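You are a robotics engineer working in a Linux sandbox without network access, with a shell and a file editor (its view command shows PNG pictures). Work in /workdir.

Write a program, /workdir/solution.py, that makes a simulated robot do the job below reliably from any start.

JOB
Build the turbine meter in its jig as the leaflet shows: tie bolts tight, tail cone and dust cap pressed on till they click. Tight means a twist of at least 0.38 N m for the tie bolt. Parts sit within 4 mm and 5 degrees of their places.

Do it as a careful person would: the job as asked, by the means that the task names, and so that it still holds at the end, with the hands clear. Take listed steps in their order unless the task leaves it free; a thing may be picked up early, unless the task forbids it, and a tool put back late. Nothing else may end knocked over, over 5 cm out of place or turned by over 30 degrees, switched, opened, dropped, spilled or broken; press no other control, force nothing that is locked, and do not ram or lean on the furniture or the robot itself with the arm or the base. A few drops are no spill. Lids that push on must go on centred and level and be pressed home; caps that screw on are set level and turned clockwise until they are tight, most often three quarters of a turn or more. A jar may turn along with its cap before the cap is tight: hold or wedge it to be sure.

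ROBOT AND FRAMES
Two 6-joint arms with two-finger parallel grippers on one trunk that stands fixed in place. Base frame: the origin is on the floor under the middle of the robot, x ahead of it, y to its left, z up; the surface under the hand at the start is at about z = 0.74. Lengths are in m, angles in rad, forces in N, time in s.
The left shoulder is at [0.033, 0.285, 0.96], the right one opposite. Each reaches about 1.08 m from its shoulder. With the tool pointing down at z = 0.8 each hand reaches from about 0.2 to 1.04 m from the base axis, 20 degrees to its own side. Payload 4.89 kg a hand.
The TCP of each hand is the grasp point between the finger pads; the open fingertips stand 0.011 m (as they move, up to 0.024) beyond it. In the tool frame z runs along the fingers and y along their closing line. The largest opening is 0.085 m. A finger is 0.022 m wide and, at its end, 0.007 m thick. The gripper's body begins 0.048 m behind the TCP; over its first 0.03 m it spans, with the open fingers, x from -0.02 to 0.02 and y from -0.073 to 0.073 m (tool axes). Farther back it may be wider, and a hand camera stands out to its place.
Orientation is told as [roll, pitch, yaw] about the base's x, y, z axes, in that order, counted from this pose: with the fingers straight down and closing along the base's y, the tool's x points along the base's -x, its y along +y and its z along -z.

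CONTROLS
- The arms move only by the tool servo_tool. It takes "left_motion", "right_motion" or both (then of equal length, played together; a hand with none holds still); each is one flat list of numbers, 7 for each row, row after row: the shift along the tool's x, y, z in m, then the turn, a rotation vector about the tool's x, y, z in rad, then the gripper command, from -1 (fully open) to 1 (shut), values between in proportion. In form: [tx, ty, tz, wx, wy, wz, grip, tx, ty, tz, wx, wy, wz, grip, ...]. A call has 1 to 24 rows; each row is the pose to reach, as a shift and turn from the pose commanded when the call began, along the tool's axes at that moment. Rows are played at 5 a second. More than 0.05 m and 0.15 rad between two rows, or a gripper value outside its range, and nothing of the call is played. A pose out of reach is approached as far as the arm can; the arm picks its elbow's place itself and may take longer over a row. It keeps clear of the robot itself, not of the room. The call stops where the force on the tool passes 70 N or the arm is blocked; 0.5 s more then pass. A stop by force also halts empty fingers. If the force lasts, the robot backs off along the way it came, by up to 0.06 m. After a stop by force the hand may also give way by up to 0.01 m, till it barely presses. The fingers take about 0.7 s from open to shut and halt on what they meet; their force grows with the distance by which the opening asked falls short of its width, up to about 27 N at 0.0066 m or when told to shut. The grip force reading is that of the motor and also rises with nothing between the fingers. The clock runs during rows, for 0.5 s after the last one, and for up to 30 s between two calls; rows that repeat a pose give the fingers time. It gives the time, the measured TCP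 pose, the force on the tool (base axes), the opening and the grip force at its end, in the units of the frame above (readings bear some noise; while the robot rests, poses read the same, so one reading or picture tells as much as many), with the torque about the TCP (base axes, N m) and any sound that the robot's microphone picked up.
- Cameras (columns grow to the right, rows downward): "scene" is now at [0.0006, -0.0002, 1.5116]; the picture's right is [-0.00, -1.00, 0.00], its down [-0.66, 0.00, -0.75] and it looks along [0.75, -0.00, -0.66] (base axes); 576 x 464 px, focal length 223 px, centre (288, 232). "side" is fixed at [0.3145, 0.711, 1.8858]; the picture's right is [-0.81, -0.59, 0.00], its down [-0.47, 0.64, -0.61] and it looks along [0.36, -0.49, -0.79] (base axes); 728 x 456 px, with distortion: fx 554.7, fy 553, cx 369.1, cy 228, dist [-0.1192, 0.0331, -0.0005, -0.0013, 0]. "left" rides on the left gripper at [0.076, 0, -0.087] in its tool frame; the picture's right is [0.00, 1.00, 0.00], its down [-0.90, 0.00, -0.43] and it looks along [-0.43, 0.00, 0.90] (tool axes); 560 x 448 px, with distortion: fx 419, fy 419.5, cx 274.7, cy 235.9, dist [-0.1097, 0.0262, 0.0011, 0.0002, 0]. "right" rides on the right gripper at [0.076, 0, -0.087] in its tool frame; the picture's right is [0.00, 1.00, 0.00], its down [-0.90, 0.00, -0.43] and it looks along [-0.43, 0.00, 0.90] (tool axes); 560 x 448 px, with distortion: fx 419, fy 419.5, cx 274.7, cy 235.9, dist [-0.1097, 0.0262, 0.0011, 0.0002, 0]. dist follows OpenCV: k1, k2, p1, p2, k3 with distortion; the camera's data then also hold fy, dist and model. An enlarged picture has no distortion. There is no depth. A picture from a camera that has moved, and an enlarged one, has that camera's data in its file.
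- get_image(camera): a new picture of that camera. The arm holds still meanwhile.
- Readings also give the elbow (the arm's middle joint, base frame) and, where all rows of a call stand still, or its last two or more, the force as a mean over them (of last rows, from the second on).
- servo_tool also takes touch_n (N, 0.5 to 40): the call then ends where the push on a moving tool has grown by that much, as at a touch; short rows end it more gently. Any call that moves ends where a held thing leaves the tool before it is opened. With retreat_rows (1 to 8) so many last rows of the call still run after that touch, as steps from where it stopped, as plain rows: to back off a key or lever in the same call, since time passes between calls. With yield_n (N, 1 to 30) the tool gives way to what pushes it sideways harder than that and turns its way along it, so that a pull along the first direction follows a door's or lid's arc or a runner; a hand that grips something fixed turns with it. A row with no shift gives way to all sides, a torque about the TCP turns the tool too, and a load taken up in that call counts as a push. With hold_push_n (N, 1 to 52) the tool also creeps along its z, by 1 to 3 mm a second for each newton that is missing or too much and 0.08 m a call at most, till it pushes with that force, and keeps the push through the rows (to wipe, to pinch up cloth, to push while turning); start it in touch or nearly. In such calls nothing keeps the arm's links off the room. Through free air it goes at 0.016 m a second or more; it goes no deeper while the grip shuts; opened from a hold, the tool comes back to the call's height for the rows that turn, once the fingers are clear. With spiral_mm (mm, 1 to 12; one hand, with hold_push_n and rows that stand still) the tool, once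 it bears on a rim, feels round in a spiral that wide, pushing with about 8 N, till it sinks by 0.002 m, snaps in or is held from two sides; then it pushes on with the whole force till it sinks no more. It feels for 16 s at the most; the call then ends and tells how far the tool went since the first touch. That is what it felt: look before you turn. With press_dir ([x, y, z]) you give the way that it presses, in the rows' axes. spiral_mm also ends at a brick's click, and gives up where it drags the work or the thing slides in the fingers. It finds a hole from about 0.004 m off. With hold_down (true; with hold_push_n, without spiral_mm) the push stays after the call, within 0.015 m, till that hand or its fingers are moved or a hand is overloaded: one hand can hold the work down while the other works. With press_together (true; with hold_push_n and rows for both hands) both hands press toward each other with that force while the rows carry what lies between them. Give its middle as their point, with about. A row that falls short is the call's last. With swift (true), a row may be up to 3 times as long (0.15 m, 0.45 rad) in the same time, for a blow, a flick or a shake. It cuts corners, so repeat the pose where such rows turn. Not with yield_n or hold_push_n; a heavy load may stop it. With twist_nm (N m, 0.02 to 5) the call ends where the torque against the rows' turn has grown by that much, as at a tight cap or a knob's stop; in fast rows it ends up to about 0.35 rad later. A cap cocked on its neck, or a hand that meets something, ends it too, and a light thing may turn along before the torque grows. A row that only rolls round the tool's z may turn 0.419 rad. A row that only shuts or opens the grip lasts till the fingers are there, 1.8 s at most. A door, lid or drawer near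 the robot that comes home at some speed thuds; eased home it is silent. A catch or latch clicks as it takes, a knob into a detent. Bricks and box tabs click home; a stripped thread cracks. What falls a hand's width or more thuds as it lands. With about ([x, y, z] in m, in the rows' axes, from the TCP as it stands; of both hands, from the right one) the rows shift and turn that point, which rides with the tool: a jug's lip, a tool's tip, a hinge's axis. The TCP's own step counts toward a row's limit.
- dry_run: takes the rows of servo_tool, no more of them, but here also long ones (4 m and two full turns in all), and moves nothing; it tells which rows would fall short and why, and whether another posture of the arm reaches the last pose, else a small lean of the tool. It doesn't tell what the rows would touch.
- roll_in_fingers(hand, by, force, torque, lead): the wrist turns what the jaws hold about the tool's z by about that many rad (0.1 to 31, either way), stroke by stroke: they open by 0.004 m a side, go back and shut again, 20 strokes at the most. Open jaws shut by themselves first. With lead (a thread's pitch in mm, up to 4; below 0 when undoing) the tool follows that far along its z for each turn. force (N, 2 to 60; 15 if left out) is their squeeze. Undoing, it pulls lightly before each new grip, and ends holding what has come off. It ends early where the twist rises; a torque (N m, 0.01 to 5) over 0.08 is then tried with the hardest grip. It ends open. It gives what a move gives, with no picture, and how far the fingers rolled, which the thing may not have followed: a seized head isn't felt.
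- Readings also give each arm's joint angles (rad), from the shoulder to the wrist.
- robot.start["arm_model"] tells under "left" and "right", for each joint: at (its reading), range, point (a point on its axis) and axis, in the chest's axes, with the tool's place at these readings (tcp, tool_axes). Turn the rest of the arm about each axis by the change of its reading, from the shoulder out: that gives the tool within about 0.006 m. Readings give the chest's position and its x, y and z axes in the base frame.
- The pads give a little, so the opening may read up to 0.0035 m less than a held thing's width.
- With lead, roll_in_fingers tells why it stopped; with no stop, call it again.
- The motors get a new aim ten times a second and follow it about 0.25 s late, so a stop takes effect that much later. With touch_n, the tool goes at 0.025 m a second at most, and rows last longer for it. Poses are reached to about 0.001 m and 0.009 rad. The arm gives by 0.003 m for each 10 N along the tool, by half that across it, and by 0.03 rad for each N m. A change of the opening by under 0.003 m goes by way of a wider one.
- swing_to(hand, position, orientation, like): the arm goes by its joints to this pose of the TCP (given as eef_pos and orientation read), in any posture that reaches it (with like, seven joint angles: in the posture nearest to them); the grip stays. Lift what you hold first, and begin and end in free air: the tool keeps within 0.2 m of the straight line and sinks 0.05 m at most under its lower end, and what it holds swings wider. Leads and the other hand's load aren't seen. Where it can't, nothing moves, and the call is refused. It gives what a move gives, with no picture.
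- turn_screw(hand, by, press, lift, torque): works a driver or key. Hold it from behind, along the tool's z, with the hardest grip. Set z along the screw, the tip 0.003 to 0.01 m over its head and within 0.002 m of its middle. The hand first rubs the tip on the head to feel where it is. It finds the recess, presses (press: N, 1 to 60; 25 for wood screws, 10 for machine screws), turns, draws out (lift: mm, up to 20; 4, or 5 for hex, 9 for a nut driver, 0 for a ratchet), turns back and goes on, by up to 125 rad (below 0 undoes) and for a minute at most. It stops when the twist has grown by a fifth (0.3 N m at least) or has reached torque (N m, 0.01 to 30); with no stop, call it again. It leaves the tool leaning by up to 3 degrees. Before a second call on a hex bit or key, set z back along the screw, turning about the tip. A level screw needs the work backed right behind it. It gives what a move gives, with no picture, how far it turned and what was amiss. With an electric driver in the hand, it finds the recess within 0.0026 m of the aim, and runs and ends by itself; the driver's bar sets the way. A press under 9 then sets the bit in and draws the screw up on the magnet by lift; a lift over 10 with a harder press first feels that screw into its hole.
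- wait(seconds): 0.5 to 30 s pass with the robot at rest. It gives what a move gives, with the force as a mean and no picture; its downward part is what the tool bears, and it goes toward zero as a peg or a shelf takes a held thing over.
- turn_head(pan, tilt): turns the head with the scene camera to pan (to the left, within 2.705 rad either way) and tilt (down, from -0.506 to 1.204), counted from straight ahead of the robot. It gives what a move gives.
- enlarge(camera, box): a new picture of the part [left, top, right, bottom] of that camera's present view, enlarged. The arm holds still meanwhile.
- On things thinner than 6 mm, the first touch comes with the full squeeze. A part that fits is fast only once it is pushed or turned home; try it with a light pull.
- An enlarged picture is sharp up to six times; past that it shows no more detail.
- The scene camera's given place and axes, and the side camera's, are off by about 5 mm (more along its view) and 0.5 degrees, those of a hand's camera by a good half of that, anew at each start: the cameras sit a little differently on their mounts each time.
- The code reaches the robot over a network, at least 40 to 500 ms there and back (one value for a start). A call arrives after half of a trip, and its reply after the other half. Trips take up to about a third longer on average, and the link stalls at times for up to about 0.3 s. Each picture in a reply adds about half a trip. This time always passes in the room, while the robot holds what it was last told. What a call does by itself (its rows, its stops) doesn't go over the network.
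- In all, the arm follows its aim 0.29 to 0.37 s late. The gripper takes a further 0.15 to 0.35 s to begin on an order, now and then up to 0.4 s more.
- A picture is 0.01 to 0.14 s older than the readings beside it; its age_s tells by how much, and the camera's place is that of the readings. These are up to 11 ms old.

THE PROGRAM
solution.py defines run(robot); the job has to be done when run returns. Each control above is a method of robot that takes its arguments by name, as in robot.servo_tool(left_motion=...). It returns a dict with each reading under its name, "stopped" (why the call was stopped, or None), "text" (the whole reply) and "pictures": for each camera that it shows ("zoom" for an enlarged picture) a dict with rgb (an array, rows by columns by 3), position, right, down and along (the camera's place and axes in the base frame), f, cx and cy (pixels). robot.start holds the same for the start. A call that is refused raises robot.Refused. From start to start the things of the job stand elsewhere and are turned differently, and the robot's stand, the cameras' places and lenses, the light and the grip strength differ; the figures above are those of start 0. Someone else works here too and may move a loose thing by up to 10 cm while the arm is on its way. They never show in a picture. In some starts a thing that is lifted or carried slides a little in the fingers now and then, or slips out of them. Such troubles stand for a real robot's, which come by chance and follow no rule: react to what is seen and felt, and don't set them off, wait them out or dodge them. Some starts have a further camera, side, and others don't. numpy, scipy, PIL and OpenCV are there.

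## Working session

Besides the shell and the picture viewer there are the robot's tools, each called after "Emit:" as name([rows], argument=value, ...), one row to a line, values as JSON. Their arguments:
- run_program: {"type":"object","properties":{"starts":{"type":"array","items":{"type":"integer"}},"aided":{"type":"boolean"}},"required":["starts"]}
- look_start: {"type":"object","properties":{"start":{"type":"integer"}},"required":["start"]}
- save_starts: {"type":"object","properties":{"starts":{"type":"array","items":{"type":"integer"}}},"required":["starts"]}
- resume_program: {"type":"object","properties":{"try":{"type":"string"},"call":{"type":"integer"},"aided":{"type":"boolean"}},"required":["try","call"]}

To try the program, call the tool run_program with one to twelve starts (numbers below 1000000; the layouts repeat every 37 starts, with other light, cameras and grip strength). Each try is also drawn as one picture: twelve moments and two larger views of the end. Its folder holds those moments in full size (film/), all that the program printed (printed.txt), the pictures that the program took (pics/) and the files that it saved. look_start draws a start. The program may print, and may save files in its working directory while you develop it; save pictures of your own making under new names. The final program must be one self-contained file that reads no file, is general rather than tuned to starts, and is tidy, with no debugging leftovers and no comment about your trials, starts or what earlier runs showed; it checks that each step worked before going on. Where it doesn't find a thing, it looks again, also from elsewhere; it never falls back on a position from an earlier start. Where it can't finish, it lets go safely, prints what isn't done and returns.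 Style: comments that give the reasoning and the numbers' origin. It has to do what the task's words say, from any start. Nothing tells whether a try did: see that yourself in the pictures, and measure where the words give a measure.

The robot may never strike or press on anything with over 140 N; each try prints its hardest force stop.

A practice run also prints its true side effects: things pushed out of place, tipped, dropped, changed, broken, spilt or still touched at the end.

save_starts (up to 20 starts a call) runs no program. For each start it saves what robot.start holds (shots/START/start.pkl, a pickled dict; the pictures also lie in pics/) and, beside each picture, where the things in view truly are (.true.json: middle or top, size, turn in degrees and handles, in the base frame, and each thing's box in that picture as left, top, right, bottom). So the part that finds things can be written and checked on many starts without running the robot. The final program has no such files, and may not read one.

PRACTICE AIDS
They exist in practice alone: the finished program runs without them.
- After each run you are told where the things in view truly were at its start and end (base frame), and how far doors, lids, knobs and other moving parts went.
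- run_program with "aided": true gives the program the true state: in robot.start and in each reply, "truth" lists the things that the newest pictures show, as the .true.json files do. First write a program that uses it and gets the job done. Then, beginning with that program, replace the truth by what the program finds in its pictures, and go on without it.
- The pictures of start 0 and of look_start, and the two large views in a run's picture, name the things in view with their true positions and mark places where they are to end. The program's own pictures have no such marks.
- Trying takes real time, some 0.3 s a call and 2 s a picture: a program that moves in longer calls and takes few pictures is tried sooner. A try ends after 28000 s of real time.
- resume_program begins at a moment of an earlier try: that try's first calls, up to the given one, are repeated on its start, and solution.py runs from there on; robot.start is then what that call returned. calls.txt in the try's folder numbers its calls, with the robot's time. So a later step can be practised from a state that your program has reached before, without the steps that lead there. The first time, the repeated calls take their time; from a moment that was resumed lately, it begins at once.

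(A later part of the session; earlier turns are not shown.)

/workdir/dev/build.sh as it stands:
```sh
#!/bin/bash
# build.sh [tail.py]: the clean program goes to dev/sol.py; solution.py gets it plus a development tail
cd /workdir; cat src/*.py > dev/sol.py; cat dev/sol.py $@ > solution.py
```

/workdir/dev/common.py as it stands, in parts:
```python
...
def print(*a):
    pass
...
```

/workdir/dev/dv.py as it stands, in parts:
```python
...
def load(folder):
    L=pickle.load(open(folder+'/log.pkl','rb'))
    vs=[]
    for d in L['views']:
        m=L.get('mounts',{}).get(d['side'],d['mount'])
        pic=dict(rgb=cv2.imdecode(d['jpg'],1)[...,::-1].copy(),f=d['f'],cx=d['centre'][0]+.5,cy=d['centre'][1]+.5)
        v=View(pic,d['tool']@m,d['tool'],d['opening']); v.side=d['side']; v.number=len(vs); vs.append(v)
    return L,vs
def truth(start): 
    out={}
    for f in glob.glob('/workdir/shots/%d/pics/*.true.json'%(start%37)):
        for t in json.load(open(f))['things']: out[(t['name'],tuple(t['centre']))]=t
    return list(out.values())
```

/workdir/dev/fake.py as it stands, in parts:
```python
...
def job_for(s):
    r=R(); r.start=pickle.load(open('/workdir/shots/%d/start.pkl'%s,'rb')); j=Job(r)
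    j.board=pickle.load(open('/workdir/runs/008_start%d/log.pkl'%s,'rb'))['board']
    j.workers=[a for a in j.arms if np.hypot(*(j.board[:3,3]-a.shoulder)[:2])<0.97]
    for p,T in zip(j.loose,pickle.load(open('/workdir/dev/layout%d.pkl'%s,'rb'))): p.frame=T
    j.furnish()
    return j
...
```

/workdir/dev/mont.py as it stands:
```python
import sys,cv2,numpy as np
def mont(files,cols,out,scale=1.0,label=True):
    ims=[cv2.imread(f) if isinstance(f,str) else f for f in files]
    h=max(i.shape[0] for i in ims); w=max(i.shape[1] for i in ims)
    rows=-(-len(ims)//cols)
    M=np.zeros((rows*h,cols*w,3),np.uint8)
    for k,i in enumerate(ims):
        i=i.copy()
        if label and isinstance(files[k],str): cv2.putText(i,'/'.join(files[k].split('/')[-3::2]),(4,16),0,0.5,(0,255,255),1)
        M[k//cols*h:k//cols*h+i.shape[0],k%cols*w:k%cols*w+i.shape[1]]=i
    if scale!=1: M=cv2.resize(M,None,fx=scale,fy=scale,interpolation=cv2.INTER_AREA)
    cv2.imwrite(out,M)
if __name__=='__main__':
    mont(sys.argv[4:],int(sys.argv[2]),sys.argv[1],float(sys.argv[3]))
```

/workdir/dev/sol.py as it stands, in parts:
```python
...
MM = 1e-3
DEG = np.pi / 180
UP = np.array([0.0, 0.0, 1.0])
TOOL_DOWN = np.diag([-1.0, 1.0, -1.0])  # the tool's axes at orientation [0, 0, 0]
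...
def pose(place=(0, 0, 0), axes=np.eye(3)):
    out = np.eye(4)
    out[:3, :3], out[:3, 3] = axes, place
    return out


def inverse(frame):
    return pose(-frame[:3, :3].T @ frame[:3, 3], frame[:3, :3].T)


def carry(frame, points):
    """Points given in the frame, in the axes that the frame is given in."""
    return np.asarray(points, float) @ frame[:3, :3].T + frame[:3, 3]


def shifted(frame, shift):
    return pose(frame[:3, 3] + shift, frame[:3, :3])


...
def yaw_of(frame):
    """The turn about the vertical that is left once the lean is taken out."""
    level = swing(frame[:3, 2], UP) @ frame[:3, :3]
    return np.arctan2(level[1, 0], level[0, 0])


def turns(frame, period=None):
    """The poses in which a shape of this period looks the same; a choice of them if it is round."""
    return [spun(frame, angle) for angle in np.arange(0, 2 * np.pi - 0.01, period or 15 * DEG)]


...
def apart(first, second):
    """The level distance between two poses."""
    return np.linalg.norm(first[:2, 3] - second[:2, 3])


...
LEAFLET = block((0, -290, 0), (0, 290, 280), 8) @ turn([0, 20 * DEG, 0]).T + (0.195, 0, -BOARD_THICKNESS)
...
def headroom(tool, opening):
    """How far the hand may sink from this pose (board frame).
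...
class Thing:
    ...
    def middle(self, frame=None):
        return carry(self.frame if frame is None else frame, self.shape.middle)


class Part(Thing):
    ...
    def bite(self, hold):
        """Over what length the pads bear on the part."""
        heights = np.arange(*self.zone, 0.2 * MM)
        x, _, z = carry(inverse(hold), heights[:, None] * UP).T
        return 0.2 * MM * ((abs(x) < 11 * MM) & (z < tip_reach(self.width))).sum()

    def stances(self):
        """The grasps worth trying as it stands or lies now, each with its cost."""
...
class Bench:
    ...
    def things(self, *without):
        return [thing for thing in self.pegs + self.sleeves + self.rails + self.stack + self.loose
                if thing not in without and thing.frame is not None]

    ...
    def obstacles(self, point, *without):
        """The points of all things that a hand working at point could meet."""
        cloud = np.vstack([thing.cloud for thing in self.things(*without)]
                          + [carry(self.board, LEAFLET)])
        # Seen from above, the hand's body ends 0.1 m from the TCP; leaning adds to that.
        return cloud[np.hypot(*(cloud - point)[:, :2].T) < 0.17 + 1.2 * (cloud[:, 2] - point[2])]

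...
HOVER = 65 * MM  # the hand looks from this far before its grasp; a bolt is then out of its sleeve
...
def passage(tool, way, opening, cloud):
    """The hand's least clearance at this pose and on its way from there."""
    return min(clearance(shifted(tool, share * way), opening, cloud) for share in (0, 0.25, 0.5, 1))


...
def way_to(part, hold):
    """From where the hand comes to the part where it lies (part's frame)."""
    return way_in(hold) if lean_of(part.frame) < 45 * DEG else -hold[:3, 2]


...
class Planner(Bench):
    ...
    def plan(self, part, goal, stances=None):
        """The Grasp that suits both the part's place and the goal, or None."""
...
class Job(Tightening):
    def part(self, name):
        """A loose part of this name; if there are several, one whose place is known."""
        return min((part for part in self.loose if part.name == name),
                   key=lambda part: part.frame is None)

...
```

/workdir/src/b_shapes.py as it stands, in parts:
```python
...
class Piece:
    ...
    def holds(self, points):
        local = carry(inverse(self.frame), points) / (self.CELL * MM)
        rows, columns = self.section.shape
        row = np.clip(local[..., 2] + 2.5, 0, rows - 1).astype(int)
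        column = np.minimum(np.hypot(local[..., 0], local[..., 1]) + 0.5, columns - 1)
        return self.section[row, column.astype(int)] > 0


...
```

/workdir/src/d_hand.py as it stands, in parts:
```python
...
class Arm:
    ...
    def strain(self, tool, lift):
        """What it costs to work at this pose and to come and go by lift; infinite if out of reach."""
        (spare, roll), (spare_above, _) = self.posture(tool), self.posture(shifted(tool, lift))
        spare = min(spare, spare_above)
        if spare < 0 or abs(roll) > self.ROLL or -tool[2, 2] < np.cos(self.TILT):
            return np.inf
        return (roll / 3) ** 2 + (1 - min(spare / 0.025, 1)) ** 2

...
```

```bash
cd /workdir; cat src/h_key.py src/i_job.py; cat dev/log.py dev/common.py dev/t7.py
```

```text
# --------------------------------------------------------------------------
# The hex key. An upright hand doesn't reach over the far bolt, so the key is
# held at a slant, by its bend, and the hand circles the bolt's axis.
# --------------------------------------------------------------------------

SLANT = 30 * DEG
FLAT = 60 * DEG
BACKLASH = 6 * DEG  # a 6 mm key turns this far either way in a 6.3 mm socket
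SOCKET = 4.7 * MM  # its depth
PRESS = 4  # N; enough to follow the bolt down, too little to push the key through the fingers
TIGHT = 0.42  # N m; the 0.38 asked for, and twice the noise of the reading
PULL = 0.48  # N m; what is aimed at. A grip of 23 N gives way at about 0.5


class Drive:
    """A hand with the key over a bolt. head: the top of that bolt. angle: the key's yaw."""

    def __init__(self, arm, hold):
        self.arm, self.hold = arm, hold
        self.head, self.angle = None, 0.0

    def at(self, angle, height):
        """The tool's pose with the key's tip this high over the head."""
        return spun(shifted(self.head, UP * height), angle) @ self.hold

    @property
    def tip(self):
        return (self.arm.tool @ inverse(self.hold) - self.head)[:3, 3]

    @property
    def twist(self):
        """The torque with which the bolt resists being turned clockwise."""
        lever = (self.arm.tool - self.head)[:3, 3]
        return (self.arm.read("moment") + np.cross(lever, self.arm.force))[2]

    def circle(self, end, height, step):
        angles = np.linspace(self.angle, end, 2 + int(abs(end - self.angle) / step))
        return [self.at(angle, height) for angle in angles[1:]]

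    def swing(self, end):
        """Draws the key up, and circles to end."""
        arm, path = self.arm, self.circle(end, ABOVE, 0.14)
        if self.tip[2] < ABOVE / 2:
            arm.aim, rise = arm.tool, UP * (ABOVE - self.tip[2])
            path = [shifted(arm.aim, rise * share) for share in (0.15, 0.5, 1)] + path
        else:
            path = arm.line(arm.aim, self.at(self.angle, ABOVE), 0.02, 0.1) + path
        stopped = arm.play(path + path[-1:])
        if stopped:
            raise Trouble(f"the key was stopped over the bolt: {stopped.split(';')[0]}")
        self.angle = end

    def touch(self):
        """Steers the tip to just over the head, and lowers it from there till it bears."""
        arm, tip = self.arm, inverse(self.hold)[:3, 3]
        for height in np.array([5, 1.5, 1.5, 1.5]) * MM:
            if arm.steer(self.at(self.angle, height), tip, step=0.004, touch_n=PRESS):
                return
            if height < 2 * MM and np.hypot(*self.tip[:2]) < 0.3 * MM:
                break
        arm.steer(self.at(self.angle, -6 * MM), tip, step=0.7 * MM, touch_n=3)

    def run(self, end, step):
        """Turns on to end, pressing, so that the key drops in once its flats meet the socket's.

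        Says whether the twist rose before that.
        """
        while self.angle > end + 2 * DEG:
            height = self.tip[2]
            self.arm.aim = self.at(self.angle, height)
            path = self.circle(max(end, self.angle - 22 * step), height, step)  # one call's worth
            stopped = self.arm.press(path, PRESS, twist_nm=0.15)
            self.angle += wrap(yaw_of(self.arm.tool @ inverse(self.hold)) - self.angle)
            if stopped:
                return True
        return False

    def pull_tight(self, end):
        """Goes on in small steps. Gives the highest twist that was read at rest."""
        arm, height = self.arm, self.tip[2] - 1 * MM
        most = 0.0
        # Too much twist would pry the fingers apart.
        while most < PULL and self.angle > end and arm.opening < 10 * MM:
            self.angle -= 3 * DEG
            arm.play([self.at(self.angle, height)] * 3)
            note("pull", self.angle / DEG, self.twist, arm.opening / MM, arm.force, self.tip / MM)
            # With a force to the side, the twist might come from the hand's meeting something.
            most = max(most, self.twist * (np.hypot(*arm.force[:2]) < 8))
        return most

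    def free(self):
        """Frees the key in the socket.

        Flats that were twisted together stay wedged, and would lift the meter out of its jig.
        So the key goes back to the middle of its play, and is tried with a short pull. The
        meter weighs 11 N, and begins to tip at a pull of 4.5 N on a bolt.
        """
        arm, depth = self.arm, self.tip[2]
        for _ in range(15):
            if self.twist > 0.06:
                self.angle += 2 * DEG
                arm.play([self.at(self.angle, depth)] * 3)
                note("ease", self.angle / DEG, self.twist, arm.opening / MM, arm.force)
        aside = arm.force * [1, 1, 0] * 0.4 * MM  # the tip gives this much for each newton
        step, rises = 4 * DEG, [0, 0, 1, 2]
        for _ in range(12):
            self.angle += step
            arm.play([shifted(self.at(self.angle, depth + rise * MM), aside) for rise in rises + [3] * 3])
            note("free", self.angle / DEG, self.twist, arm.force, self.tip / MM)
            if arm.force[2] > -3:
                return
            step, rises = 2 * DEG * np.sign(self.twist if abs(self.twist) > 0.15 else step), []
        arm.grip(20 * MM)
        raise Stuck("the key sticks in a bolt")


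class Tightening(Hands):
    def stroke(self, arm, hold, head):
        """The key's first and last angle in the longest stroke that the hand can make here.

        It is a number of flats and the backlash, so that the key meets the socket again.
        """
        cloud, step = self.obstacles(head[:3, 3]), 5 * DEG
        longest, start, first = 0.0, 0.0, None
        for angle in np.arange(0, -4 * np.pi, -step):
            tool = spun(head, angle) @ hold
            if arm.strain(tool, UP * ABOVE) < 1.2 and clearance(tool, 6 * MM, cloud) > 0.01:
                first = angle if first is None else first
                longest, start = max((longest, start), (first - angle, first))
            else:
                first = None
        length = FLAT * int((longest - BACKLASH) / FLAT) + BACKLASH
        start -= (longest - length) / 2
        return start, start - length

    def gauge(self, drive, key, bolt, flange):
        """Measures the bolt's head, and the key's tip against it. Says whether both were seen."""
        arm, spot, shank = drive.arm, drive.head[:3, 3] + UP * ABOVE / 2, BOLT.height - BOLT_HEAD.height
        head, bolt.frame = pose(carry(bolt.frame, UP * shank)), None
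        own, side = arm.look(spot, 0.055), self.side_view(arm, spot, 0.085, flange)
        own.screens = [flange]
        # The head sinks with each stroke, but the flange's hole keeps it from going aside.
        head = own.slide(BOLT_HEAD, head, 3 * MM, True, 0.2 * MM, unit(own.camera[:3, 2] * [1, 1, 0]))[1]
        head = refine([own, side], BOLT_HEAD, head, [1 * MM] * 3 + [1e-4] * 3,
                      reaches=np.r_[2 * MM, 1.5 * MM, COARSE_TO_FINE])[1]
        note("head", "bolt", (head - drive.head)[:3, 3] / MM + [0, 0, 8], inverse(self.board) @ head)
        seen = [rectify(view, BOLT_HEAD, head, 1 * MM) for view in (own, side)][0]
        if seen:
            drive.head = shifted(head, UP * BOLT_HEAD.height)
        bolt.frame = shifted(drive.head, -UP * BOLT.height)
        guess = own.tool @ inverse(drive.hold)
        match, tip = find_tip([own, side], key, guess)
        note("tip2", "key", view=side, shape=RODS[KEY], fit=tip)
        note("tip", "key", match, (inverse(guess) @ tip)[:3, 3] / MM, view=own, shape=RODS[KEY], fit=tip)
        if match > 0.48:  # true finds rate 0.55 to 0.75
            drive.hold = inverse(tip) @ own.tool
        return seen and match > 0.48

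    def parallax(self, drive, angle):
        """How differently the two hand cameras see the key's tip at this angle; 0.6 is plenty."""
        eyes = drive.at(angle, ABOVE) @ CAMERA_MOUNT, shifted(self.other(drive.arm).park, UP * 0.09)
        return min(np.linalg.norm(np.cross(*(unit((eye - drive.head)[:3, 3]) for eye in eyes))), 0.6)

    def screw_down(self, drive, key, bolt, flange, wanted):
        """Turns the bolt till it is tight. Gives False if the key must first be taken afresh.

        wanted: the hold in which the key's short arm lies between the pads.
        """
        arm, drive.head = drive.arm, pose(carry(bolt.frame, UP * BOLT.height))
        first, last = self.stroke(arm, drive.hold, drive.head)
        note("stroke", arm.side, first / DEG, (first - last) / DEG)
        if first - last < FLAT:
            raise Stuck("no hand can swing the key over a bolt")
        stations = sorted(first - np.radians([0, 20, 40, 60]), key=lambda a: -self.parallax(drive, a))
        drive.angle, misses = stations[0], 0
        self.travel(arm, drive.at(drive.angle, ABOVE), below=0.1)
        for _ in range(60):  # the bolt has six turns to go, or 34 of the shortest strokes
            self.mind(arm, key)
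            for station in stations[:3]:
                if drive.angle != station or drive.tip[2] < ABOVE / 2:
                    drive.swing(station)
                if self.gauge(drive, key, bolt, flange):
                    break
            else:
                return False
            note("grip is", (drive.hold - wanted)[:3, 3] / MM, angle_between(drive.hold, wanted) / DEG)
            if (np.linalg.norm((drive.hold - wanted)[:3, 3]) > 8 * MM
                    or angle_between(drive.hold, wanted) > 8 * DEG):
                return False
            key.haunts = [spun(shifted(drive.head, -UP * SOCKET), first)]
            # A stroke lowers the head by under 1 mm. The turning slows as it nears its lug.
            ending = (drive.head - flange.frame)[2, 3] < 12 * MM + BOLT_HEAD.height + 2 * MM
            drive.head = shifted(drive.head, PROBES[misses % len(PROBES)])
            if drive.angle != first:
                drive.swing(first)
            drive.touch()
            note("set", drive.tip / MM)
            twist = drive.pull_tight(last) if drive.run(last, 0.08 if ending else 0.135) else 0.0
            note("run", "IN" if drive.tip[2] < -SOCKET / 2 else "out", ending, (first - drive.angle) / DEG, drive.tip / MM, arm.force, twist)
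            misses += drive.tip[2] > -SOCKET / 2
            if drive.tip[2] < -1 * MM or twist:
                drive.free()
            if ending and twist > TIGHT:
                drive.swing(drive.angle)
                return True
        raise Stuck("a tie bolt doesn't get tight")

    def stand_key(self, arm, key, hold):
        """Stands the key in an empty sleeve, turned so that the arm can take it in this hold."""
        self.empty_hands(key)
        self.find(key)
        goals = []
        for sleeve in (self.sleeves[1], self.sleeves[0], self.sleeves[2]):
            cloud = self.obstacles(sleeve.frame[:3, 3], key, sleeve)
            seats = [seat for seat in turns(sleeve.frame) if arm.strain(seat @ hold, UP * HOVER) < 0.8
                     and passage(seat @ hold, UP * HOVER, 0.02, cloud) > 6 * MM]
            goals += [self.goal(key, seats, [sleeve], 3 * MM, 6 * MM)] if seats else []
        if not goals:
            raise Stuck("the key can't be stood in a sleeve")
        goal = next((each for each in goals if key.sits(each.seats, each.slack) or self.plan(key, each)),
                    goals[0])
        self.deliver(key, goal.seats, [goal.mark], goal.drop, goal.slack)
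        stood = min(goal.seats, key=lambda seat: angle_between(seat, key.frame))
        return goal._replace(seats=[stood], arms=[arm])

    def tighten(self, key, bolts, flange):
        """Tightens the bolts. The key ends in a sleeve again, or wherever it has fallen."""
        hold = shifted(key.grasp(np.pi, SLANT), UP * 4 * MM)
        heads = [pose(carry(bolt.frame, UP * BOLT.height)) for bolt in bolts]
        sleeve = self.sleeves[1].frame @ pose((0, 0, 0.15), TOOL_DOWN)
        # The arm whose shortest stroke is the longest, provided it gets at the sleeves.
        arm = max(self.workers, key=lambda each: (each.leaned(sleeve, most=SLANT) is not None,
                  min(np.subtract(*self.stroke(each, hold, head)) for head in heads),
                  each is self.nearest(sleeve[:3, 3])))
        todo = list(bolts)
        for _ in range(12):
            try:
                goal = self.stand_key(arm, key, hold)
                grasp = self.pick(key, goal, [(0, hold)])
                drive = Drive(arm, grasp.hold)
                while todo and self.screw_down(drive, key, todo[0], flange, hold):
                    todo.pop(0)
                self.put(grasp._replace(hold=drive.hold), key, goal)
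            except Trouble as trouble:
                print(trouble)
                note("TROUBLE", trouble)
            if not todo:
                return
        raise Stuck("the key doesn't stay in the hand")


# --------------------------------------------------------------------------
# The job
# --------------------------------------------------------------------------

# The leaflet's order, with the height of each part's foot over the board and how
# far it may drop onto its seat (mm).
STEPS = [("gasket", 14, 6), ("inlet spool", 18, 0), ("flow straightener", 28, 14),
         ("gasket", 48, 6), ("shaft carrier", 52, 0),
         ("bearing", 78, 0), ("rotor", 86, 0), ("bearing", 100, 0), ("tail cone", 108, 0),
         ("gasket", 66, 6), ("clear housing", 70, 0), ("pick-up collar", 80, 0),
         ("gasket", 120, 6), ("outlet flange", 124, 0)]
CAP_STEP = "dust cap", 149, 0
BOLT_START = 13 * MM  # a bolt's foot, resting on the thread in the base
TUBES = BASE, SPOOL, CARRIER, HOUSING, FLANGE


class Job(Tightening):
    def part(self, name):
        """A loose part of this name; if there are several, one whose place is known."""
        return min((part for part in self.loose if part.name == name),
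                   key=lambda part: part.frame is None)

    def fitted(self, *shapes):
        return [thing for thing in self.stack if thing.shape in shapes]

    def fit(self, part, frame, drop):
        self.deliver(part, turns(frame, part.shape.period), self.stack, drop)
        self.loose.remove(part)
        self.stack.append(part)

    def stack_up(self, name, height, drop):
        """Fits a part on the meter's axis."""
        part = self.part(name)
        place = (inverse(self.board) @ self.fitted(*TUBES)[-1].frame)[:2, 3]
        # The spigots leave about 1 mm of play, of which 0.4 mm keep the stack from wandering.
        if part.shape in TUBES:
            place -= unit(place) * min(np.linalg.norm(place), 0.4 * MM)
        yaw = np.pi if part.shape is COLLAR else 0  # the leaflet shows its probe at the front
        self.fit(part, self.board @ pose((*place, height * MM), about_z(yaw)), drop * MM)

    def set_bolt(self, angle):
        """Sets a bolt through the flange's lug into the base's."""
        hole = carry(self.board, about_z(angle) @ [BOLT_CIRCLE, 0, BOLT_START])
        lugs = carry(self.fitted(FLANGE)[0].frame,
                     [about_z(each) @ [BOLT_CIRCLE, 0, 12 * MM] for each in LUG_ANGLES])
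        lug = min(lugs, key=lambda each: np.linalg.norm(each - hole))
        self.fit(self.part("tie bolt"), pose(hole, swing(UP, unit(lug - hole))), 3 * MM)

    def tighten_bolts(self):
        self.tighten(self.part("hex key"), self.fitted(BOLT), self.fitted(FLANGE)[0])

    def put_key_back(self):
        self.deliver(self.part("hex key"), [self.board @ KEY_PLACE], self.rails, 2 * MM, ROUGH)

    def steps(self):
        """The whole job, as pairs of what is to be done and a function that does it."""
        def stacking(step):
            return f"fit the {step[0]}", functools.partial(self.stack_up, *step)

        return [("find the jig", self.find_jig), ("find the parts", self.survey),
                *map(stacking, STEPS),
                *[("set a tie bolt", functools.partial(self.set_bolt, each)) for each in LUG_ANGLES],
                ("tighten the tie bolts", self.tighten_bolts), stacking(CAP_STEP),
                ("put the hex key back", self.put_key_back)]

    def withdraw(self):
        """Sets down whatever a hand still holds, and takes both hands clear."""
        lost = [part for part in self.loose if part.frame is None]
        if lost:
            self.empty_hands(max(lost, key=lambda part: part.shape.height))
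        for arm in self.arms:
            self.park(arm)


def run(robot):
    job = Job(robot)
    todo = job.steps()
    try:
        while todo:
            todo[0][1]()
            todo.pop(0)
    except (Stuck, Trouble, robot.Refused) as reason:
        print(f"Stopped: {reason}. Not done: {'; '.join(what for what, _ in todo)}.")
    try:
        job.withdraw()
    except (Trouble, robot.Refused) as reason:
        print(f"The hands are not clear: {reason}.")
    if not todo:
        print("The turbine meter is built.")


# ---- development aids
import pickle, time
np.set_printoptions(suppress=True, precision=2, linewidth=200)
LOG = {"views": [], "events": [], "moves": [], "lines": []}
STATE = {}
SHAPE_NAMES = {id(v): k for k, v in list(globals().items()) if isinstance(v, Shape)}
_look, _take = Arm.look, Arm.take
def _logged_look(self, *a, **k):
    v = _look(self, *a, **k)
    LOG["views"].append(dict(side=self.side, jpg=cv2.imencode(".png", v.rgb[..., ::-1])[1], f=v.f, centre=v.centre, tool=v.tool,
                             opening=v.opening, mount=self.mount, clock=self.reply["clock"]))
    v.number = len(LOG["views"]) - 1
    return v
def _logged_take(self, reply, *a, **k):
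    _take(self, reply, *a, **k)
    STATE["clock"] = reply["clock"]
    LOG["moves"].append(dict(side=self.side, goal=a[0] if a else None, tool=self.tool, joints=self.read("joint angles"), force=self.force,
                             moment=self.read("moment"), opening=self.opening, text=reply["text"], clock=reply["clock"], stopped=reply["stopped"]))
Arm.look, Arm.take = _logged_look, _logged_take
def _fmt(x):
    if isinstance(x, np.ndarray) and x.shape == (4, 4):
        up = x if x[2, 2] > 0 else x @ pose(axes=TOOL_DOWN)
        return "(%.1f %.1f %.1f l%.1f y%.0f)" % (*x[:3, 3] * 1000, lean_of(up) / DEG, yaw_of(up) / DEG)
    if isinstance(x, np.ndarray) and x.ndim == 0:
        x = float(x)
    if isinstance(x, (np.ndarray, tuple, list)):
        return "[" + " ".join(_fmt(y) for y in x) + "]"
    if isinstance(x, (float, np.floating)):
        return "%.2f" % x
    return str(x).replace("\n", " | ")
def note(*a, view=None, shape=None, fit=None, guess=None):
    if a[0] == "#": return
    line = "%5.0f " % STATE.get("clock", 0) + " ".join(_fmt(x) for x in a)
    if view is not None:
        line += " #%d" % view.number
        LOG["events"].append(dict(camera=view.camera, hands=view.hands, what=a[0], name=a[1], view=view.number, shape=SHAPE_NAMES.get(id(shape)), fit=fit, line=line, guess=guess,
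                                  screens=[(SHAPE_NAMES[id(t.shape)], t.frame) for t in view.screens]))
    LOG["lines"].append(line)
def save_log(job=None):
    if job is not None and job.board is not None:
        LOG["board"] = job.board
        LOG["mounts"] = {a.side: a.mount for a in job.arms}
    pickle.dump(LOG, open("log.pkl", "wb"))
    open("notes.txt", "w").write("\n".join(LOG["lines"]) + "\n")

class Counting:
    """Counts the calls, so that snapshots can be matched with calls.txt."""
    def __init__(self, robot, count=0): self._robot, self.count = robot, count
    def __getattr__(self, name):
        thing = getattr(self._robot, name)
        if name in ("start", "Refused"): return thing
        def call(**k):
            self.count += 1
            return thing(**k)
        return call
def brief(reply):
    return " | ".join(l.split("; the commanded")[0] for l in reply["text"].split("\n") if l.strip() and not any(w in l for w in ("joints allow", "eef_pos", "orientation:", "elbow", "joint angles", "chest", "head pan", "clock", "grip_width", "grasp_force", "wrist_force", "_moment", "mean force")))

STARTS = {0.5278: 0, 0.5741: 1, 0.5431: 2, 0.5586: 3, 0.5105: 4, 0.6767: 5, 0.5511: 6, 0.6919: 7, 0.6179: 8, 0.6212: 9, 0.664: 10, 0.6204: 11}
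def which(robot):
    x = robot.start["left_eef_pos"][0]
    return STARTS[min(STARTS, key=lambda k: abs(k - x))]
class Timeout(Exception): pass
class Limited(Counting):
    limit = 1e9
    def __getattr__(self, name):
        if STATE.get("clock", 0) > self.limit and name not in ("start", "Refused"): raise Timeout("time")
        return Counting.__getattr__(self, name)
def print(*a):
    pass
import builtins, traceback
def guarded(job, action):
    try:
        action()
        builtins.print("done", int(STATE.get("clock", 0)))
    except Exception as e:
        note("END", traceback.format_exc()[-900:])
        builtins.print(type(e).__name__, str(e)[:80], int(STATE.get("clock", 0)))
    finally:
        save_log(job)

DROPS = {}
_pick = Hands.pick
def _dropping_pick(self, part, goal, stances=None):
    grasp = _pick(self, part, goal, stances)
    if DROPS.get(part.name) and DROPS[part.name][0] is None:
        DROPS[part.name].pop(0)
    elif DROPS.get(part.name):
        arm = grasp.arm
        shift, tilt = DROPS[part.name].pop(0)
        goal = shifted(arm.aim, self.board[:3, :3] @ (np.array(shift) * MM))
        goal = max((nudged(goal, np.r_[0, 0, 0, goal[:3, 1] * each * DEG], goal[:3, 3]) for each in ([tilt, -tilt] if tilt > 30 else [tilt])), key=lambda g: min(arm.posture(g)[0], 0.01) + 0.001 * g[2, 0])
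        self.travel(arm, goal, below=max(0.025, np.linalg.norm(grasp.hold[:3, 3]))); arm.grip(part.width + 5 * MM); arm.grip(0)
        note("FORCED DROP", part.name)
        self.mind(arm, part)
    return grasp
Hands.pick = _dropping_pick

def bare_bolt(job, angle, strokes=2):
    """Set a bolt in the bare base and start it by the fingers."""
    bolt = job.part("tie bolt")
    frame = job.board @ pose(about_z(angle) @ [BOLT_CIRCLE, 0, BOLT_START])
    goal = job.goal(bolt, turns(frame), job.stack, 3 * MM)
    stances = [(0, bolt.grasp(y * DEG, 24 * DEG)) for y in range(0, 360, 15)]
    grasp = job.bring(job.pick(bolt, goal, stances), bolt, goal)
    job.aim(grasp, goal)
    note("sunk", job.sink(grasp, bolt, goal, False))
    arm, hold, _, seat = grasp
    ok = lambda a: arm.strain(spun(seat, a) @ hold, UP * 0.01) < 1.2
    first = last = now = 0.0
    while first < 1.5 and ok(first + 0.1): first += 0.1
    while last > -1.5 and ok(last - 0.1): last -= 0.1
    for k in range(strokes):
        base = shifted(seat, UP * ((arm.tool @ inverse(hold))[2, 3] - seat[2, 3]))
        arm.aim = spun(base, now) @ hold
        arm.press([spun(base, a) @ hold for a in np.linspace(now, last, 2 + int((now - last) / 0.12))[1:]], 3)
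        note("finger", (inverse(job.board) @ arm.tool @ inverse(hold)), arm.force)
        if k == strokes - 1: break
        arm.aim = arm.tool
        arm.grip(0.021)
        base = shifted(seat, UP * ((arm.tool @ inverse(hold))[2, 3] - seat[2, 3]))
        arm.play([spun(base, a) @ hold for a in np.linspace(last, first, 2 + int((first - last) / 0.12))[1:]])
        arm.steer(spun(base, first) @ hold)
        arm.grip(0)
        now = first
    seat = shifted(seat, UP * ((arm.tool @ inverse(hold))[2, 3] - seat[2, 3]))
    arm.aim = arm.tool
    arm.grip(0.021)
    arm.move(shifted(arm.aim, UP * RETREAT))
    job.check(arm, bolt, seat, 4 * MM)
    if bolt.frame is None: bolt.frame = seat
    job.loose.remove(bolt); job.stack.append(bolt)
    return bolt

def run(robot):
    s = which(robot)
    robot = Limited(robot); robot.limit = 2300 if s in (5, 6, 8) else 2800
    job = Job(robot)
    def attempt(step):
        try:
            step()
        except (Stuck, Trouble) as e:
            note("FAILED", e)
    def action():
        steps = job.steps()
        if s in (0, 2, 4):
            steps[-3] = "tighten twice", lambda: job.tighten(job.part("hex key"), job.fitted(BOLT) * 2, job.fitted(FLANGE)[0])
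        if s in (5, 6):
            for what, step in steps[:16]:
                note("STEP", what); step()
            k = 1 if s == 5 else -1
            key = job.part("hex key")
            DROPS["hex key"] = [((-120, 130, 0), 0)]
            attempt(lambda: job.stand_key(job.arms[1], key, shifted(key.grasp(np.pi, SLANT), UP * 4 * MM)))
            attempt(job.put_key_back)
            for (what, step), drop in zip(steps[16:19], [((-70, 130, 0), 8 * k), ((-60, 100, 0), 0), ((-60, 120, 0), -8 * k)]):
                DROPS["tie bolt"] = [drop]
                note("STEP", what); attempt(step)
            DROPS["dust cap"] = [((0, 0, 60), 20)]
            attempt(steps[-2][1])
            DROPS["hex key"] = [None, ((-70, 100, 0), 0)]
            attempt(lambda: job.stand_key(job.arms[1], key, shifted(key.grasp(np.pi, SLANT), UP * 4 * MM)))
            attempt(job.put_key_back)
        elif s == 8:
            job.find_jig(); job.survey()
            for name in ("tail cone", "flow straightener", "inlet spool", "bearing", "clear housing", "rotor", "shaft carrier", "outlet flange", "pick-up collar"):
                part = job.part(name); note("STEP", name)
                spot = job.free_spots(part)[0]
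                shift = job.board[:3, :3].T @ (spot - part.frame)[:3, 3] / MM
                DROPS[name] = [((*shift[:2], 0), 40)]
                attempt(lambda: job.deliver(part, turns(spot), [], 3 * MM, ROUGH))
        else:
            for what, step in steps:
                note("STEP", what); step()
        job.withdraw()
    guarded(job, action)
```

```bash
cd /workdir; export OMP_NUM_THREADS=1 OPENBLAS_NUM_THREADS=1; cat dev/fake.py; ls dev; ls shots; cat dev/dv.py | head -60
```

```text
"""Offline: plan all steps from the true layout, to check the planner."""
from dv import *
import sol
sol.note=lambda *a,**k:None
class R: pass
def job_for(s):
    r=R(); r.start=pickle.load(open('/workdir/shots/%d/start.pkl'%s,'rb')); j=Job(r)
    j.board=pickle.load(open('/workdir/runs/008_start%d/log.pkl'%s,'rb'))['board']
    j.workers=[a for a in j.arms if np.hypot(*(j.board[:3,3]-a.shoulder)[:2])<0.97]
    for p,T in zip(j.loose,pickle.load(open('/workdir/dev/layout%d.pkl'%s,'rb'))): p.frame=T
    j.furnish()
    return j
def tell(part,g):
    if g is None: return part.name[-5:]+' NONE'
    return '%s %s%.0f%s'%(part.name[-4:],g.arm.side[0],np.arcsin(-g.hold[2,0])/DEG,' narrow' if g.opening-part.width<0.01 else '')
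if __name__=='__main__':
  for s in map(int,sys.argv[1:]):
    j=job_for(s); out=[]; t0=time.time()
    def deliver(part,seats,host,drop=0.0,slack=EXACT):
        goal=j.goal(part,seats,host,drop,slack); g=j.plan(part,goal)
        out.append(tell(part,g)); part.frame=g.seat if g else seats[0]
    j.deliver=deliver; j.empty_hands=lambda p:None
    def pick(part,goal,stances=None):
        g=j.plan(part,goal,stances); out.append('top '+tell(part,g)); return g
    def screw_down(drive,key,bolt,mark,wanted):
        a,b=j.stroke(drive.arm,drive.hold,pose(carry(bolt.frame,UP*BOLT.height))); out.append('%.0f'%((a-b)/DEG)); return True
    j.pick=pick; j.screw_down=screw_down; j.put=lambda *a:None
    for what,step in j.steps()[2:]: step()
    print(s,'%.0fs'%(time.time()-t0),'|'.join(out),flush=True)
blob.py
build.sh
cal1.py
cal2.py
cap1.py
col.py
col2.py
common.py
dv.py
ev.py
fake.py
fake2.py
fake3.py
fake4.py
fix0.pkl
g1.py
geo.py
geo2.py
geo3.py
hand.py
heard.py
k1.py
layout0.pkl
layout1.pkl
layout10.pkl
layout11.pkl
layout2.pkl
layout3.pkl
layout4.pkl
layout5.pkl
layout6.pkl
layout7.pkl
layout8.pkl
layout9.pkl
lib0.py
log.py
mk9.py
mont.py
mv.py
orth.py
q1.py
r1.py
r2.py
r3.py
r4.py
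reg.py
s1.py
slips.py
sol.py
src_015
src_016
src_017
src_v1
stick.py
t1.py
t2.py
t3.py
t4.py
t5.py
t6.py
t7.py
tip1.py
tip2.py
u1.py
u2.py
u3.py
u4.py
u5.py
u6.py
u7.py
u8.py
u9.py
v0.py
0
1
10
11
2
3
4
5
6
7
8
9
import sys,pickle,time,glob,json,os; sys.path.insert(0,'/workdir/dev')
import sol; from sol import *
from mont import mont
np.set_printoptions(suppress=True,precision=2,linewidth=170)
def overlay(v,items,k=1,whole=True):
    im=cv2.resize(v.rgb[...,::-1],None,fx=k,fy=k,interpolation=cv2.INTER_CUBIC).copy()
    for shape,T in items:
        P,uv,n=v.outline(shape,T,whole)
        if not len(P): continue
        d,ok=v.nearest_edges(uv,n,max(1.5,0.25e-3*v.scale(P.mean(0))))
        for u,o in zip((uv+0.5)*k-0.5,ok): cv2.circle(im,(int(round(u[0]*16)),int(round(u[1]*16))),14,(0,255,0) if o else (255,0,255),-1,cv2.LINE_AA,4)
    return im
def show(T): return '%s lean %.1f yaw %.1f'%(T[:3,3]*1000,lean_of(T)/DEG,yaw_of(T)/DEG)

def load(folder):
    L=pickle.load(open(folder+'/log.pkl','rb'))
    vs=[]
    for d in L['views']:
        m=L.get('mounts',{}).get(d['side'],d['mount'])
        pic=dict(rgb=cv2.imdecode(d['jpg'],1)[...,::-1].copy(),f=d['f'],cx=d['centre'][0]+.5,cy=d['centre'][1]+.5)
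        v=View(pic,d['tool']@m,d['tool'],d['opening']); v.side=d['side']; v.number=len(vs); vs.append(v)
    return L,vs
def truth(start): 
    out={}
    for f in glob.glob('/workdir/shots/%d/pics/*.true.json'%(start%37)):
        for t in json.load(open(f))['things']: out[(t['name'],tuple(t['centre']))]=t
    return list(out.values())
```

```bash
cd /workdir; export OMP_NUM_THREADS=1 OPENBLAS_NUM_THREADS=1; dev/build.sh dev/log.py dev/common.py dev/t7.py; cd dev; cat > /tmp/c9.py <<'EOF'
import sys; sys.path.insert(0,'/workdir/dev')
from fake import *
j=job_for(9)
cone=j.part('tail cone')
print(inverse(j.board)@cone.frame, j.board)
for t in j.things(cone):
    if apart(t.frame,cone.frame)<0.15: print(getattr(t,'name',None), (inverse(j.board)@t.frame)[:3,3])
cloud=j.obstacles(cone.middle(),cone)
H=j.holds(cone,cone.stances(),j.workers)
print(len(H))
for cost,arm,hold in H[:40]:
    way=way_to(cone,hold)*HOVER
    tool=cone.frame@hold
    w=cone.frame[:3,:3]@way
    print('%.2f'%cost,arm.side,'pitch %.0f yaw %.0f'%(np.arcsin(-hold[2,0])/DEG, yaw_of(tool@pose(axes=TOOL_DOWN))/DEG),[round(passage(tool,w,cone.width+o*MM,cloud)/MM,1) for o in (14,6)], round(passage(tool,w,cone.width+6*MM,carry(j.board,LEAFLET))/MM,1))
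EOF
python3 /tmp/c9.py
```

```text
[[ 1.    0.    0.    0.17]
 [ 0.    1.    0.    0.16]
 [ 0.    0.    1.   -0.01]
 [ 0.    0.    0.    1.  ]] [[ 1.    0.    0.    0.84]
 [-0.    1.   -0.    0.01]
 [-0.    0.    1.    0.75]
 [ 0.    0.    0.    1.  ]]
outlet flange [0.14 0.3  0.  ]
rotor [0.14 0.03 0.  ]
0
```

```bash
cd /workdir; export OMP_NUM_THREADS=1 OPENBLAS_NUM_THREADS=1; cd dev; cat > /tmp/c9.py <<'EOF'
import sys; sys.path.insert(0,'/workdir/dev')
from fake import *
np.set_printoptions(precision=4)
j=job_for(9)
cone=j.part('tail cone')
print((inverse(j.board)@cone.frame)[:3,3])
n=0
for cost,hold in cone.stances():
    lack=max(-headroom(inverse(j.board)@cone.frame@hold,cone.width),0)
    h=shifted(hold,UP*lack); b=cone.bite(h)
    st=[a.strain(cone.frame@h,UP*HOVER) for a in j.workers]
    if min(st)<np.inf: print('pitch %.0f yaw %.0f lack %.1f bite %.1f'%(np.arcsin(-hold[2,0])/DEG,yaw_of(cone.frame@h@pose(axes=TOOL_DOWN))/DEG,lack/MM,b/MM),st)
EOF
python3 /tmp/c9.py | head -30; grep -h "cone" ../runs/017_start9/notes.txt; python3 - <<'EOF'
import json,glob
for f in glob.glob('/workdir/shots/9/pics/*.true.json'):
    for t in json.load(open(f))['things']:
        if 'cone' in t['name']: print(t)
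EOF
```

```text
[ 0.1703  0.1598 -0.008 ]
pitch 24 yaw -0 lack 9.1 bite 0.0 [np.float64(0.0018229299639737388), inf]
pitch 32 yaw -0 lack 9.9 bite 0.0 [np.float64(0.0017003599954893516), inf]
pitch 40 yaw -0 lack 10.6 bite 0.0 [np.float64(0.0014971509748677222), inf]
pitch 24 yaw 15 lack 9.1 bite 0.0 [np.float64(0.05723174324626862), inf]
pitch 32 yaw 15 lack 9.9 bite 0.0 [np.float64(0.01662697837494973), inf]
pitch 40 yaw 15 lack 10.6 bite 0.0 [np.float64(0.014874052101015584), inf]
pitch 24 yaw 30 lack 9.1 bite 0.0 [np.float64(0.7862221765035584), inf]
pitch 32 yaw 30 lack 9.9 bite 0.0 [np.float64(0.05693726477279436), inf]
pitch 40 yaw 30 lack 10.6 bite 0.0 [np.float64(0.045058844522088574), inf]
pitch 40 yaw 45 lack 10.6 bite 0.0 [np.float64(0.7343166741869401), inf]
pitch -32 yaw 120 lack 9.9 bite 0.0 [np.float64(0.5233997565339242), inf]
pitch -24 yaw 120 lack 9.1 bite 0.0 [np.float64(1.1415321706916672), inf]
pitch -32 yaw 135 lack 9.9 bite 0.0 [np.float64(0.6751884190881762), inf]
pitch -24 yaw 135 lack 9.1 bite 0.0 [np.float64(0.6856868087586905), inf]
pitch -32 yaw 150 lack 9.9 bite 0.0 [np.float64(0.8356352041100675), inf]
pitch -24 yaw 150 lack 9.1 bite 0.0 [np.float64(0.828763390728408), inf]
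pitch -32 yaw -165 lack 9.9 bite 0.0 [np.float64(0.843186570280261), inf]
pitch -24 yaw -165 lack 9.1 bite 0.0 [np.float64(0.8758539634167338), inf]
pitch -32 yaw -150 lack 9.9 bite 0.0 [np.float64(0.6909975381202161), inf]
pitch -24 yaw -150 lack 9.1 bite 0.0 [np.float64(1.4120328469712704), inf]
pitch 40 yaw -75 lack 10.6 bite 0.0 [np.float64(0.51748854028018), inf]
pitch 24 yaw -60 lack 9.1 bite 0.0 [np.float64(0.7235877668152418), inf]
pitch 32 yaw -60 lack 9.9 bite 0.0 [np.float64(0.10480359239726597), inf]
pitch 40 yaw -60 lack 10.6 bite 0.0 [np.float64(0.10181265437775427), inf]
pitch 24 yaw -45 lack 9.1 bite 0.0 [np.float64(0.06900256183674593), inf]
pitch 32 yaw -45 lack 9.9 bite 0.0 [np.float64(0.05084982368612446), inf]
pitch 40 yaw -45 lack 10.6 bite 0.0 [np.float64(0.04718512420085653), inf]
pitch 24 yaw -30 lack 9.1 bite 0.0 [np.float64(0.018723303759957132), inf]
pitch 32 yaw -30 lack 9.9 bite 0.0 [np.float64(0.0177067479588925), inf]
   75 survey tail cone 0.48 (1000.9 166.5 748.6 l0.0 y0)
  458 STEP fit the tail cone
  458 plan tail cone left 30.00 [0.01 -0.14] (999.0 167.0 776.2 l16.0 y-15) (833.8 4.8 884.2 l16.0 y-15)
  471 locate tail cone 0.97 (999.6 167.0 748.6 l0.0 y0) 0.00 #43
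  483 TROUBLE the fingers didn't get the tail cone
  493 examine tail cone 0.12 (995.1 162.7 755.0 l88.4 y-178) (999.6 167.0 748.6 l0.0 y0) #44
  493 examine2 tail cone #45
  517 survey tail cone 0.70 (925.6 193.2 748.6 l0.0 y0)
  517 plan tail cone left 30.00 [0.02 0.11] (925.6 193.2 775.4 l0.0 y0) (835.7 4.4 883.4 l0.0 y-15)
  529 locate tail cone 0.96 (925.3 193.7 748.6 l0.0 y0) 0.00 #54
  542 hold tail cone 0.95 [-0.54 -0.11 0.22] [-0.01 1.06 0.01] #55
  555 check tail cone 0.96 [-0.04 -0.03 0.27] 2.99 0.00 #56
{'name': 'tail cone', 'centre': [1.0, 0.167, 0.757], 'size': [0.016, 0.016, 0.018], 'yaw': 138.0, 'tilt': 0, 'foot_top_z': [0.748, 0.766], 'box': [315, 164, 322, 173]}
{'name': 'tail cone', 'centre': [1.0, 0.167, 0.757], 'size': [0.016, 0.016, 0.018], 'yaw': 138.0, 'tilt': 0, 'foot_top_z': [0.748, 0.766]}
{'name': 'tail cone', 'centre': [1.0, 0.167, 0.757], 'size': [0.016, 0.016, 0.018], 'yaw': 138.0, 'tilt': 0, 'foot_top_z': [0.748, 0.766], 'box': [527, 388, 542, 404]}
{'name': 'tail cone', 'centre': [1.0, 0.167, 0.757], 'size': [0.016, 0.016, 0.018], 'yaw': 138.0, 'tilt': 0, 'foot_top_z': [0.748, 0.766], 'box': [121, 391, 136, 407]}
```

```bash
cd /workdir; export OMP_NUM_THREADS=1 OPENBLAS_NUM_THREADS=1; cd dev; cat > /tmp/c10.py <<'EOF'
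import sys; sys.path.insert(0,'/workdir/dev')
from fake import *
for s in (9,3,10):
  j=job_for(s)
  for p in list(j.loose[:11]): p.frame=None
  for name in ('bearing','tail cone','rotor','dust cap','shaft carrier'):
    part=j.part(name); out=[]
    for x,y in ((1,0.16),(1,-0.1),(-1,0.05),(-1,-0.2),(0.1,1),(-0.05,-1),(0.1,-1)):
        o=''
        for gap in (0.3,2,5):
            d=part.shape.radius+gap*MM
            px={1:0.17+d,-1:-0.13-d}.get(x,x); py={1:0.36+d,-1:-0.36-d}.get(y,y)
            part.frame=j.board@pose((px,py,-0.008))
            goal=j.goal(part,turns(j.board@pose((0,0,0.08))),[])
            g=j.plan(part,goal)
            o+='-' if g is None else '+'
        out.append(o)
    part.frame=None
    print(s,name,' '.join(out),flush=True)
EOF
python3 /tmp/c10.py
```

```text
9 bearing -++ -++ +++ +++ +++ +++ +++
9 tail cone +++ +++ +++ +++ +++ +++ +++
9 rotor ++- ++- +++ +++ +++ +++ +++
9 dust cap --- --- +++ +++ +++ +++ +++
9 shaft carrier --- --- +++ +++ +++ +++ +++
3 bearing +++ +++ +++ +++ +++ +++ +++
3 tail cone +++ +++ +++ +++ +++ +++ +++
3 rotor ++- ++- +++ +++ +++ +++ +++
3 dust cap --- --- +++ +++ +++ +++ +++
3 shaft carrier --- --- +++ +++ +++ +++ +++
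10 bearing +++ +++ +++ +++ +++ +++ +++
10 tail cone +++ +++ +++ +++ +++ +++ +++
10 rotor ++- ++- +++ +++ +++ +++ +++
10 dust cap --- --- +++ +++ +++ +++ +++
10 shaft carrier --- --- +++ +++ +++ +++ +++
```

```bash
cd /workdir; export OMP_NUM_THREADS=1 OPENBLAS_NUM_THREADS=1; cd dev; cat > /tmp/c11.py <<'EOF'
import sys; sys.path.insert(0,'/workdir/dev')
from fake import *
np.set_printoptions(precision=3)
for s in range(12):
    j=job_for(s); inv=inverse(j.board); rows=[]
    for t in truth(s):
        c=carry(inv,t['centre'])
        if 'leaf' in t['name'] : print(s,t['name'],c,t['size'],t['yaw']-yaw_of(j.board)/DEG,t['tilt'])
        elif c[0]>0.13 : rows.append('%s %.3f %.3f'%(t['name'][-7:],c[0],c[1]))
    print('   ',rows)
EOF
python3 /tmp/c11.py
```

```text
    ['rotor 0.161 -0.137', ' flange 0.162 0.338']
    ['bearing 0.131 -0.034']
    []
    []
    ['ghtener 0.155 -0.042', 'bearing 0.155 0.211']
    ['ghtener 0.158 0.126', 'il cone 0.148 0.056']
    []
    []
    ['bearing 0.143 0.206', 'bearing 0.177 0.275', ' flange 0.147 0.372']
    ['rotor 0.143 0.035', ' flange 0.147 0.310', 'il cone 0.165 0.162']
    [' flange 0.178 0.318']
    [' flange 0.153 0.355']
```

```bash
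cd /workdir/runs; for r in 005 006 007 008 009 010 011 012 013 014 015 016 017; do n=$(ls -d ${r}_* | grep -v png | wc -l); d=$(ls -d ${r}_* | grep -v png | head -1); echo $r n=$n $(stat -c %y $d | cut -c6-19) simt=$(for x in ${r}_*/calls.txt; do tail -1 $x | awk '{print $2}'; done | tr '\n' ' '); done; tail -3 017_start11/calls.txt; ls 017_start11 | head; ls 017_start11/pics | wc -l; wc -l 017_start11/calls.txt
```

```text
005 n=1 12-21 18:23:58 simt=78.6
006 n=1 12-21 18:34:11 simt=246.4
007 n=2 12-21 18:47:22 simt=73.7 74.3
008 n=12 12-21 19:08:53 simt=87.1 94.1 86.6 99.5 88.1 73.0 86.0 93.4 99.5 92.5 90.2 96.9
009 n=3 12-21 20:03:39 simt=709.7 114.9 508.5
010 n=1 12-21 20:33:09 simt=912.5
011 n=3 12-21 20:44:42 simt=199.5 96.2 201.4
012 n=2 12-21 20:57:54 simt=229.7 249.1
013 n=1 12-21 21:09:39 simt=52.4
014 n=4 12-21 21:47:54 simt=445.8 344.4 187.5 379.8
015 n=10 12-21 22:44:25 simt=1076.9 280.9 119.3 305.7 822.1 92.4 818.4 740.0 273.5 917.8
016 n=12 12-21 23:54:47 simt=340.6 640.5 641.3 642.6 650.0 640.9 645.7 442.5 640.2 624.3 658.2 645.6
017 n=12 12-22 02:25:36 simt=1987.0 2568.7 998.4 2673.6 2800.3 2315.5 2801.5 1734.5 2304.3 2646.8 1532.2 2487.2
1037 2667.5 s servo_tool
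1038 2667.9 s enlarge
1039 2673.6 s servo_tool
calls.txt
film
film.png
log.pkl
notes.txt
pics
printed.txt
solution.py
428
1039 017_start11/calls.txt
```

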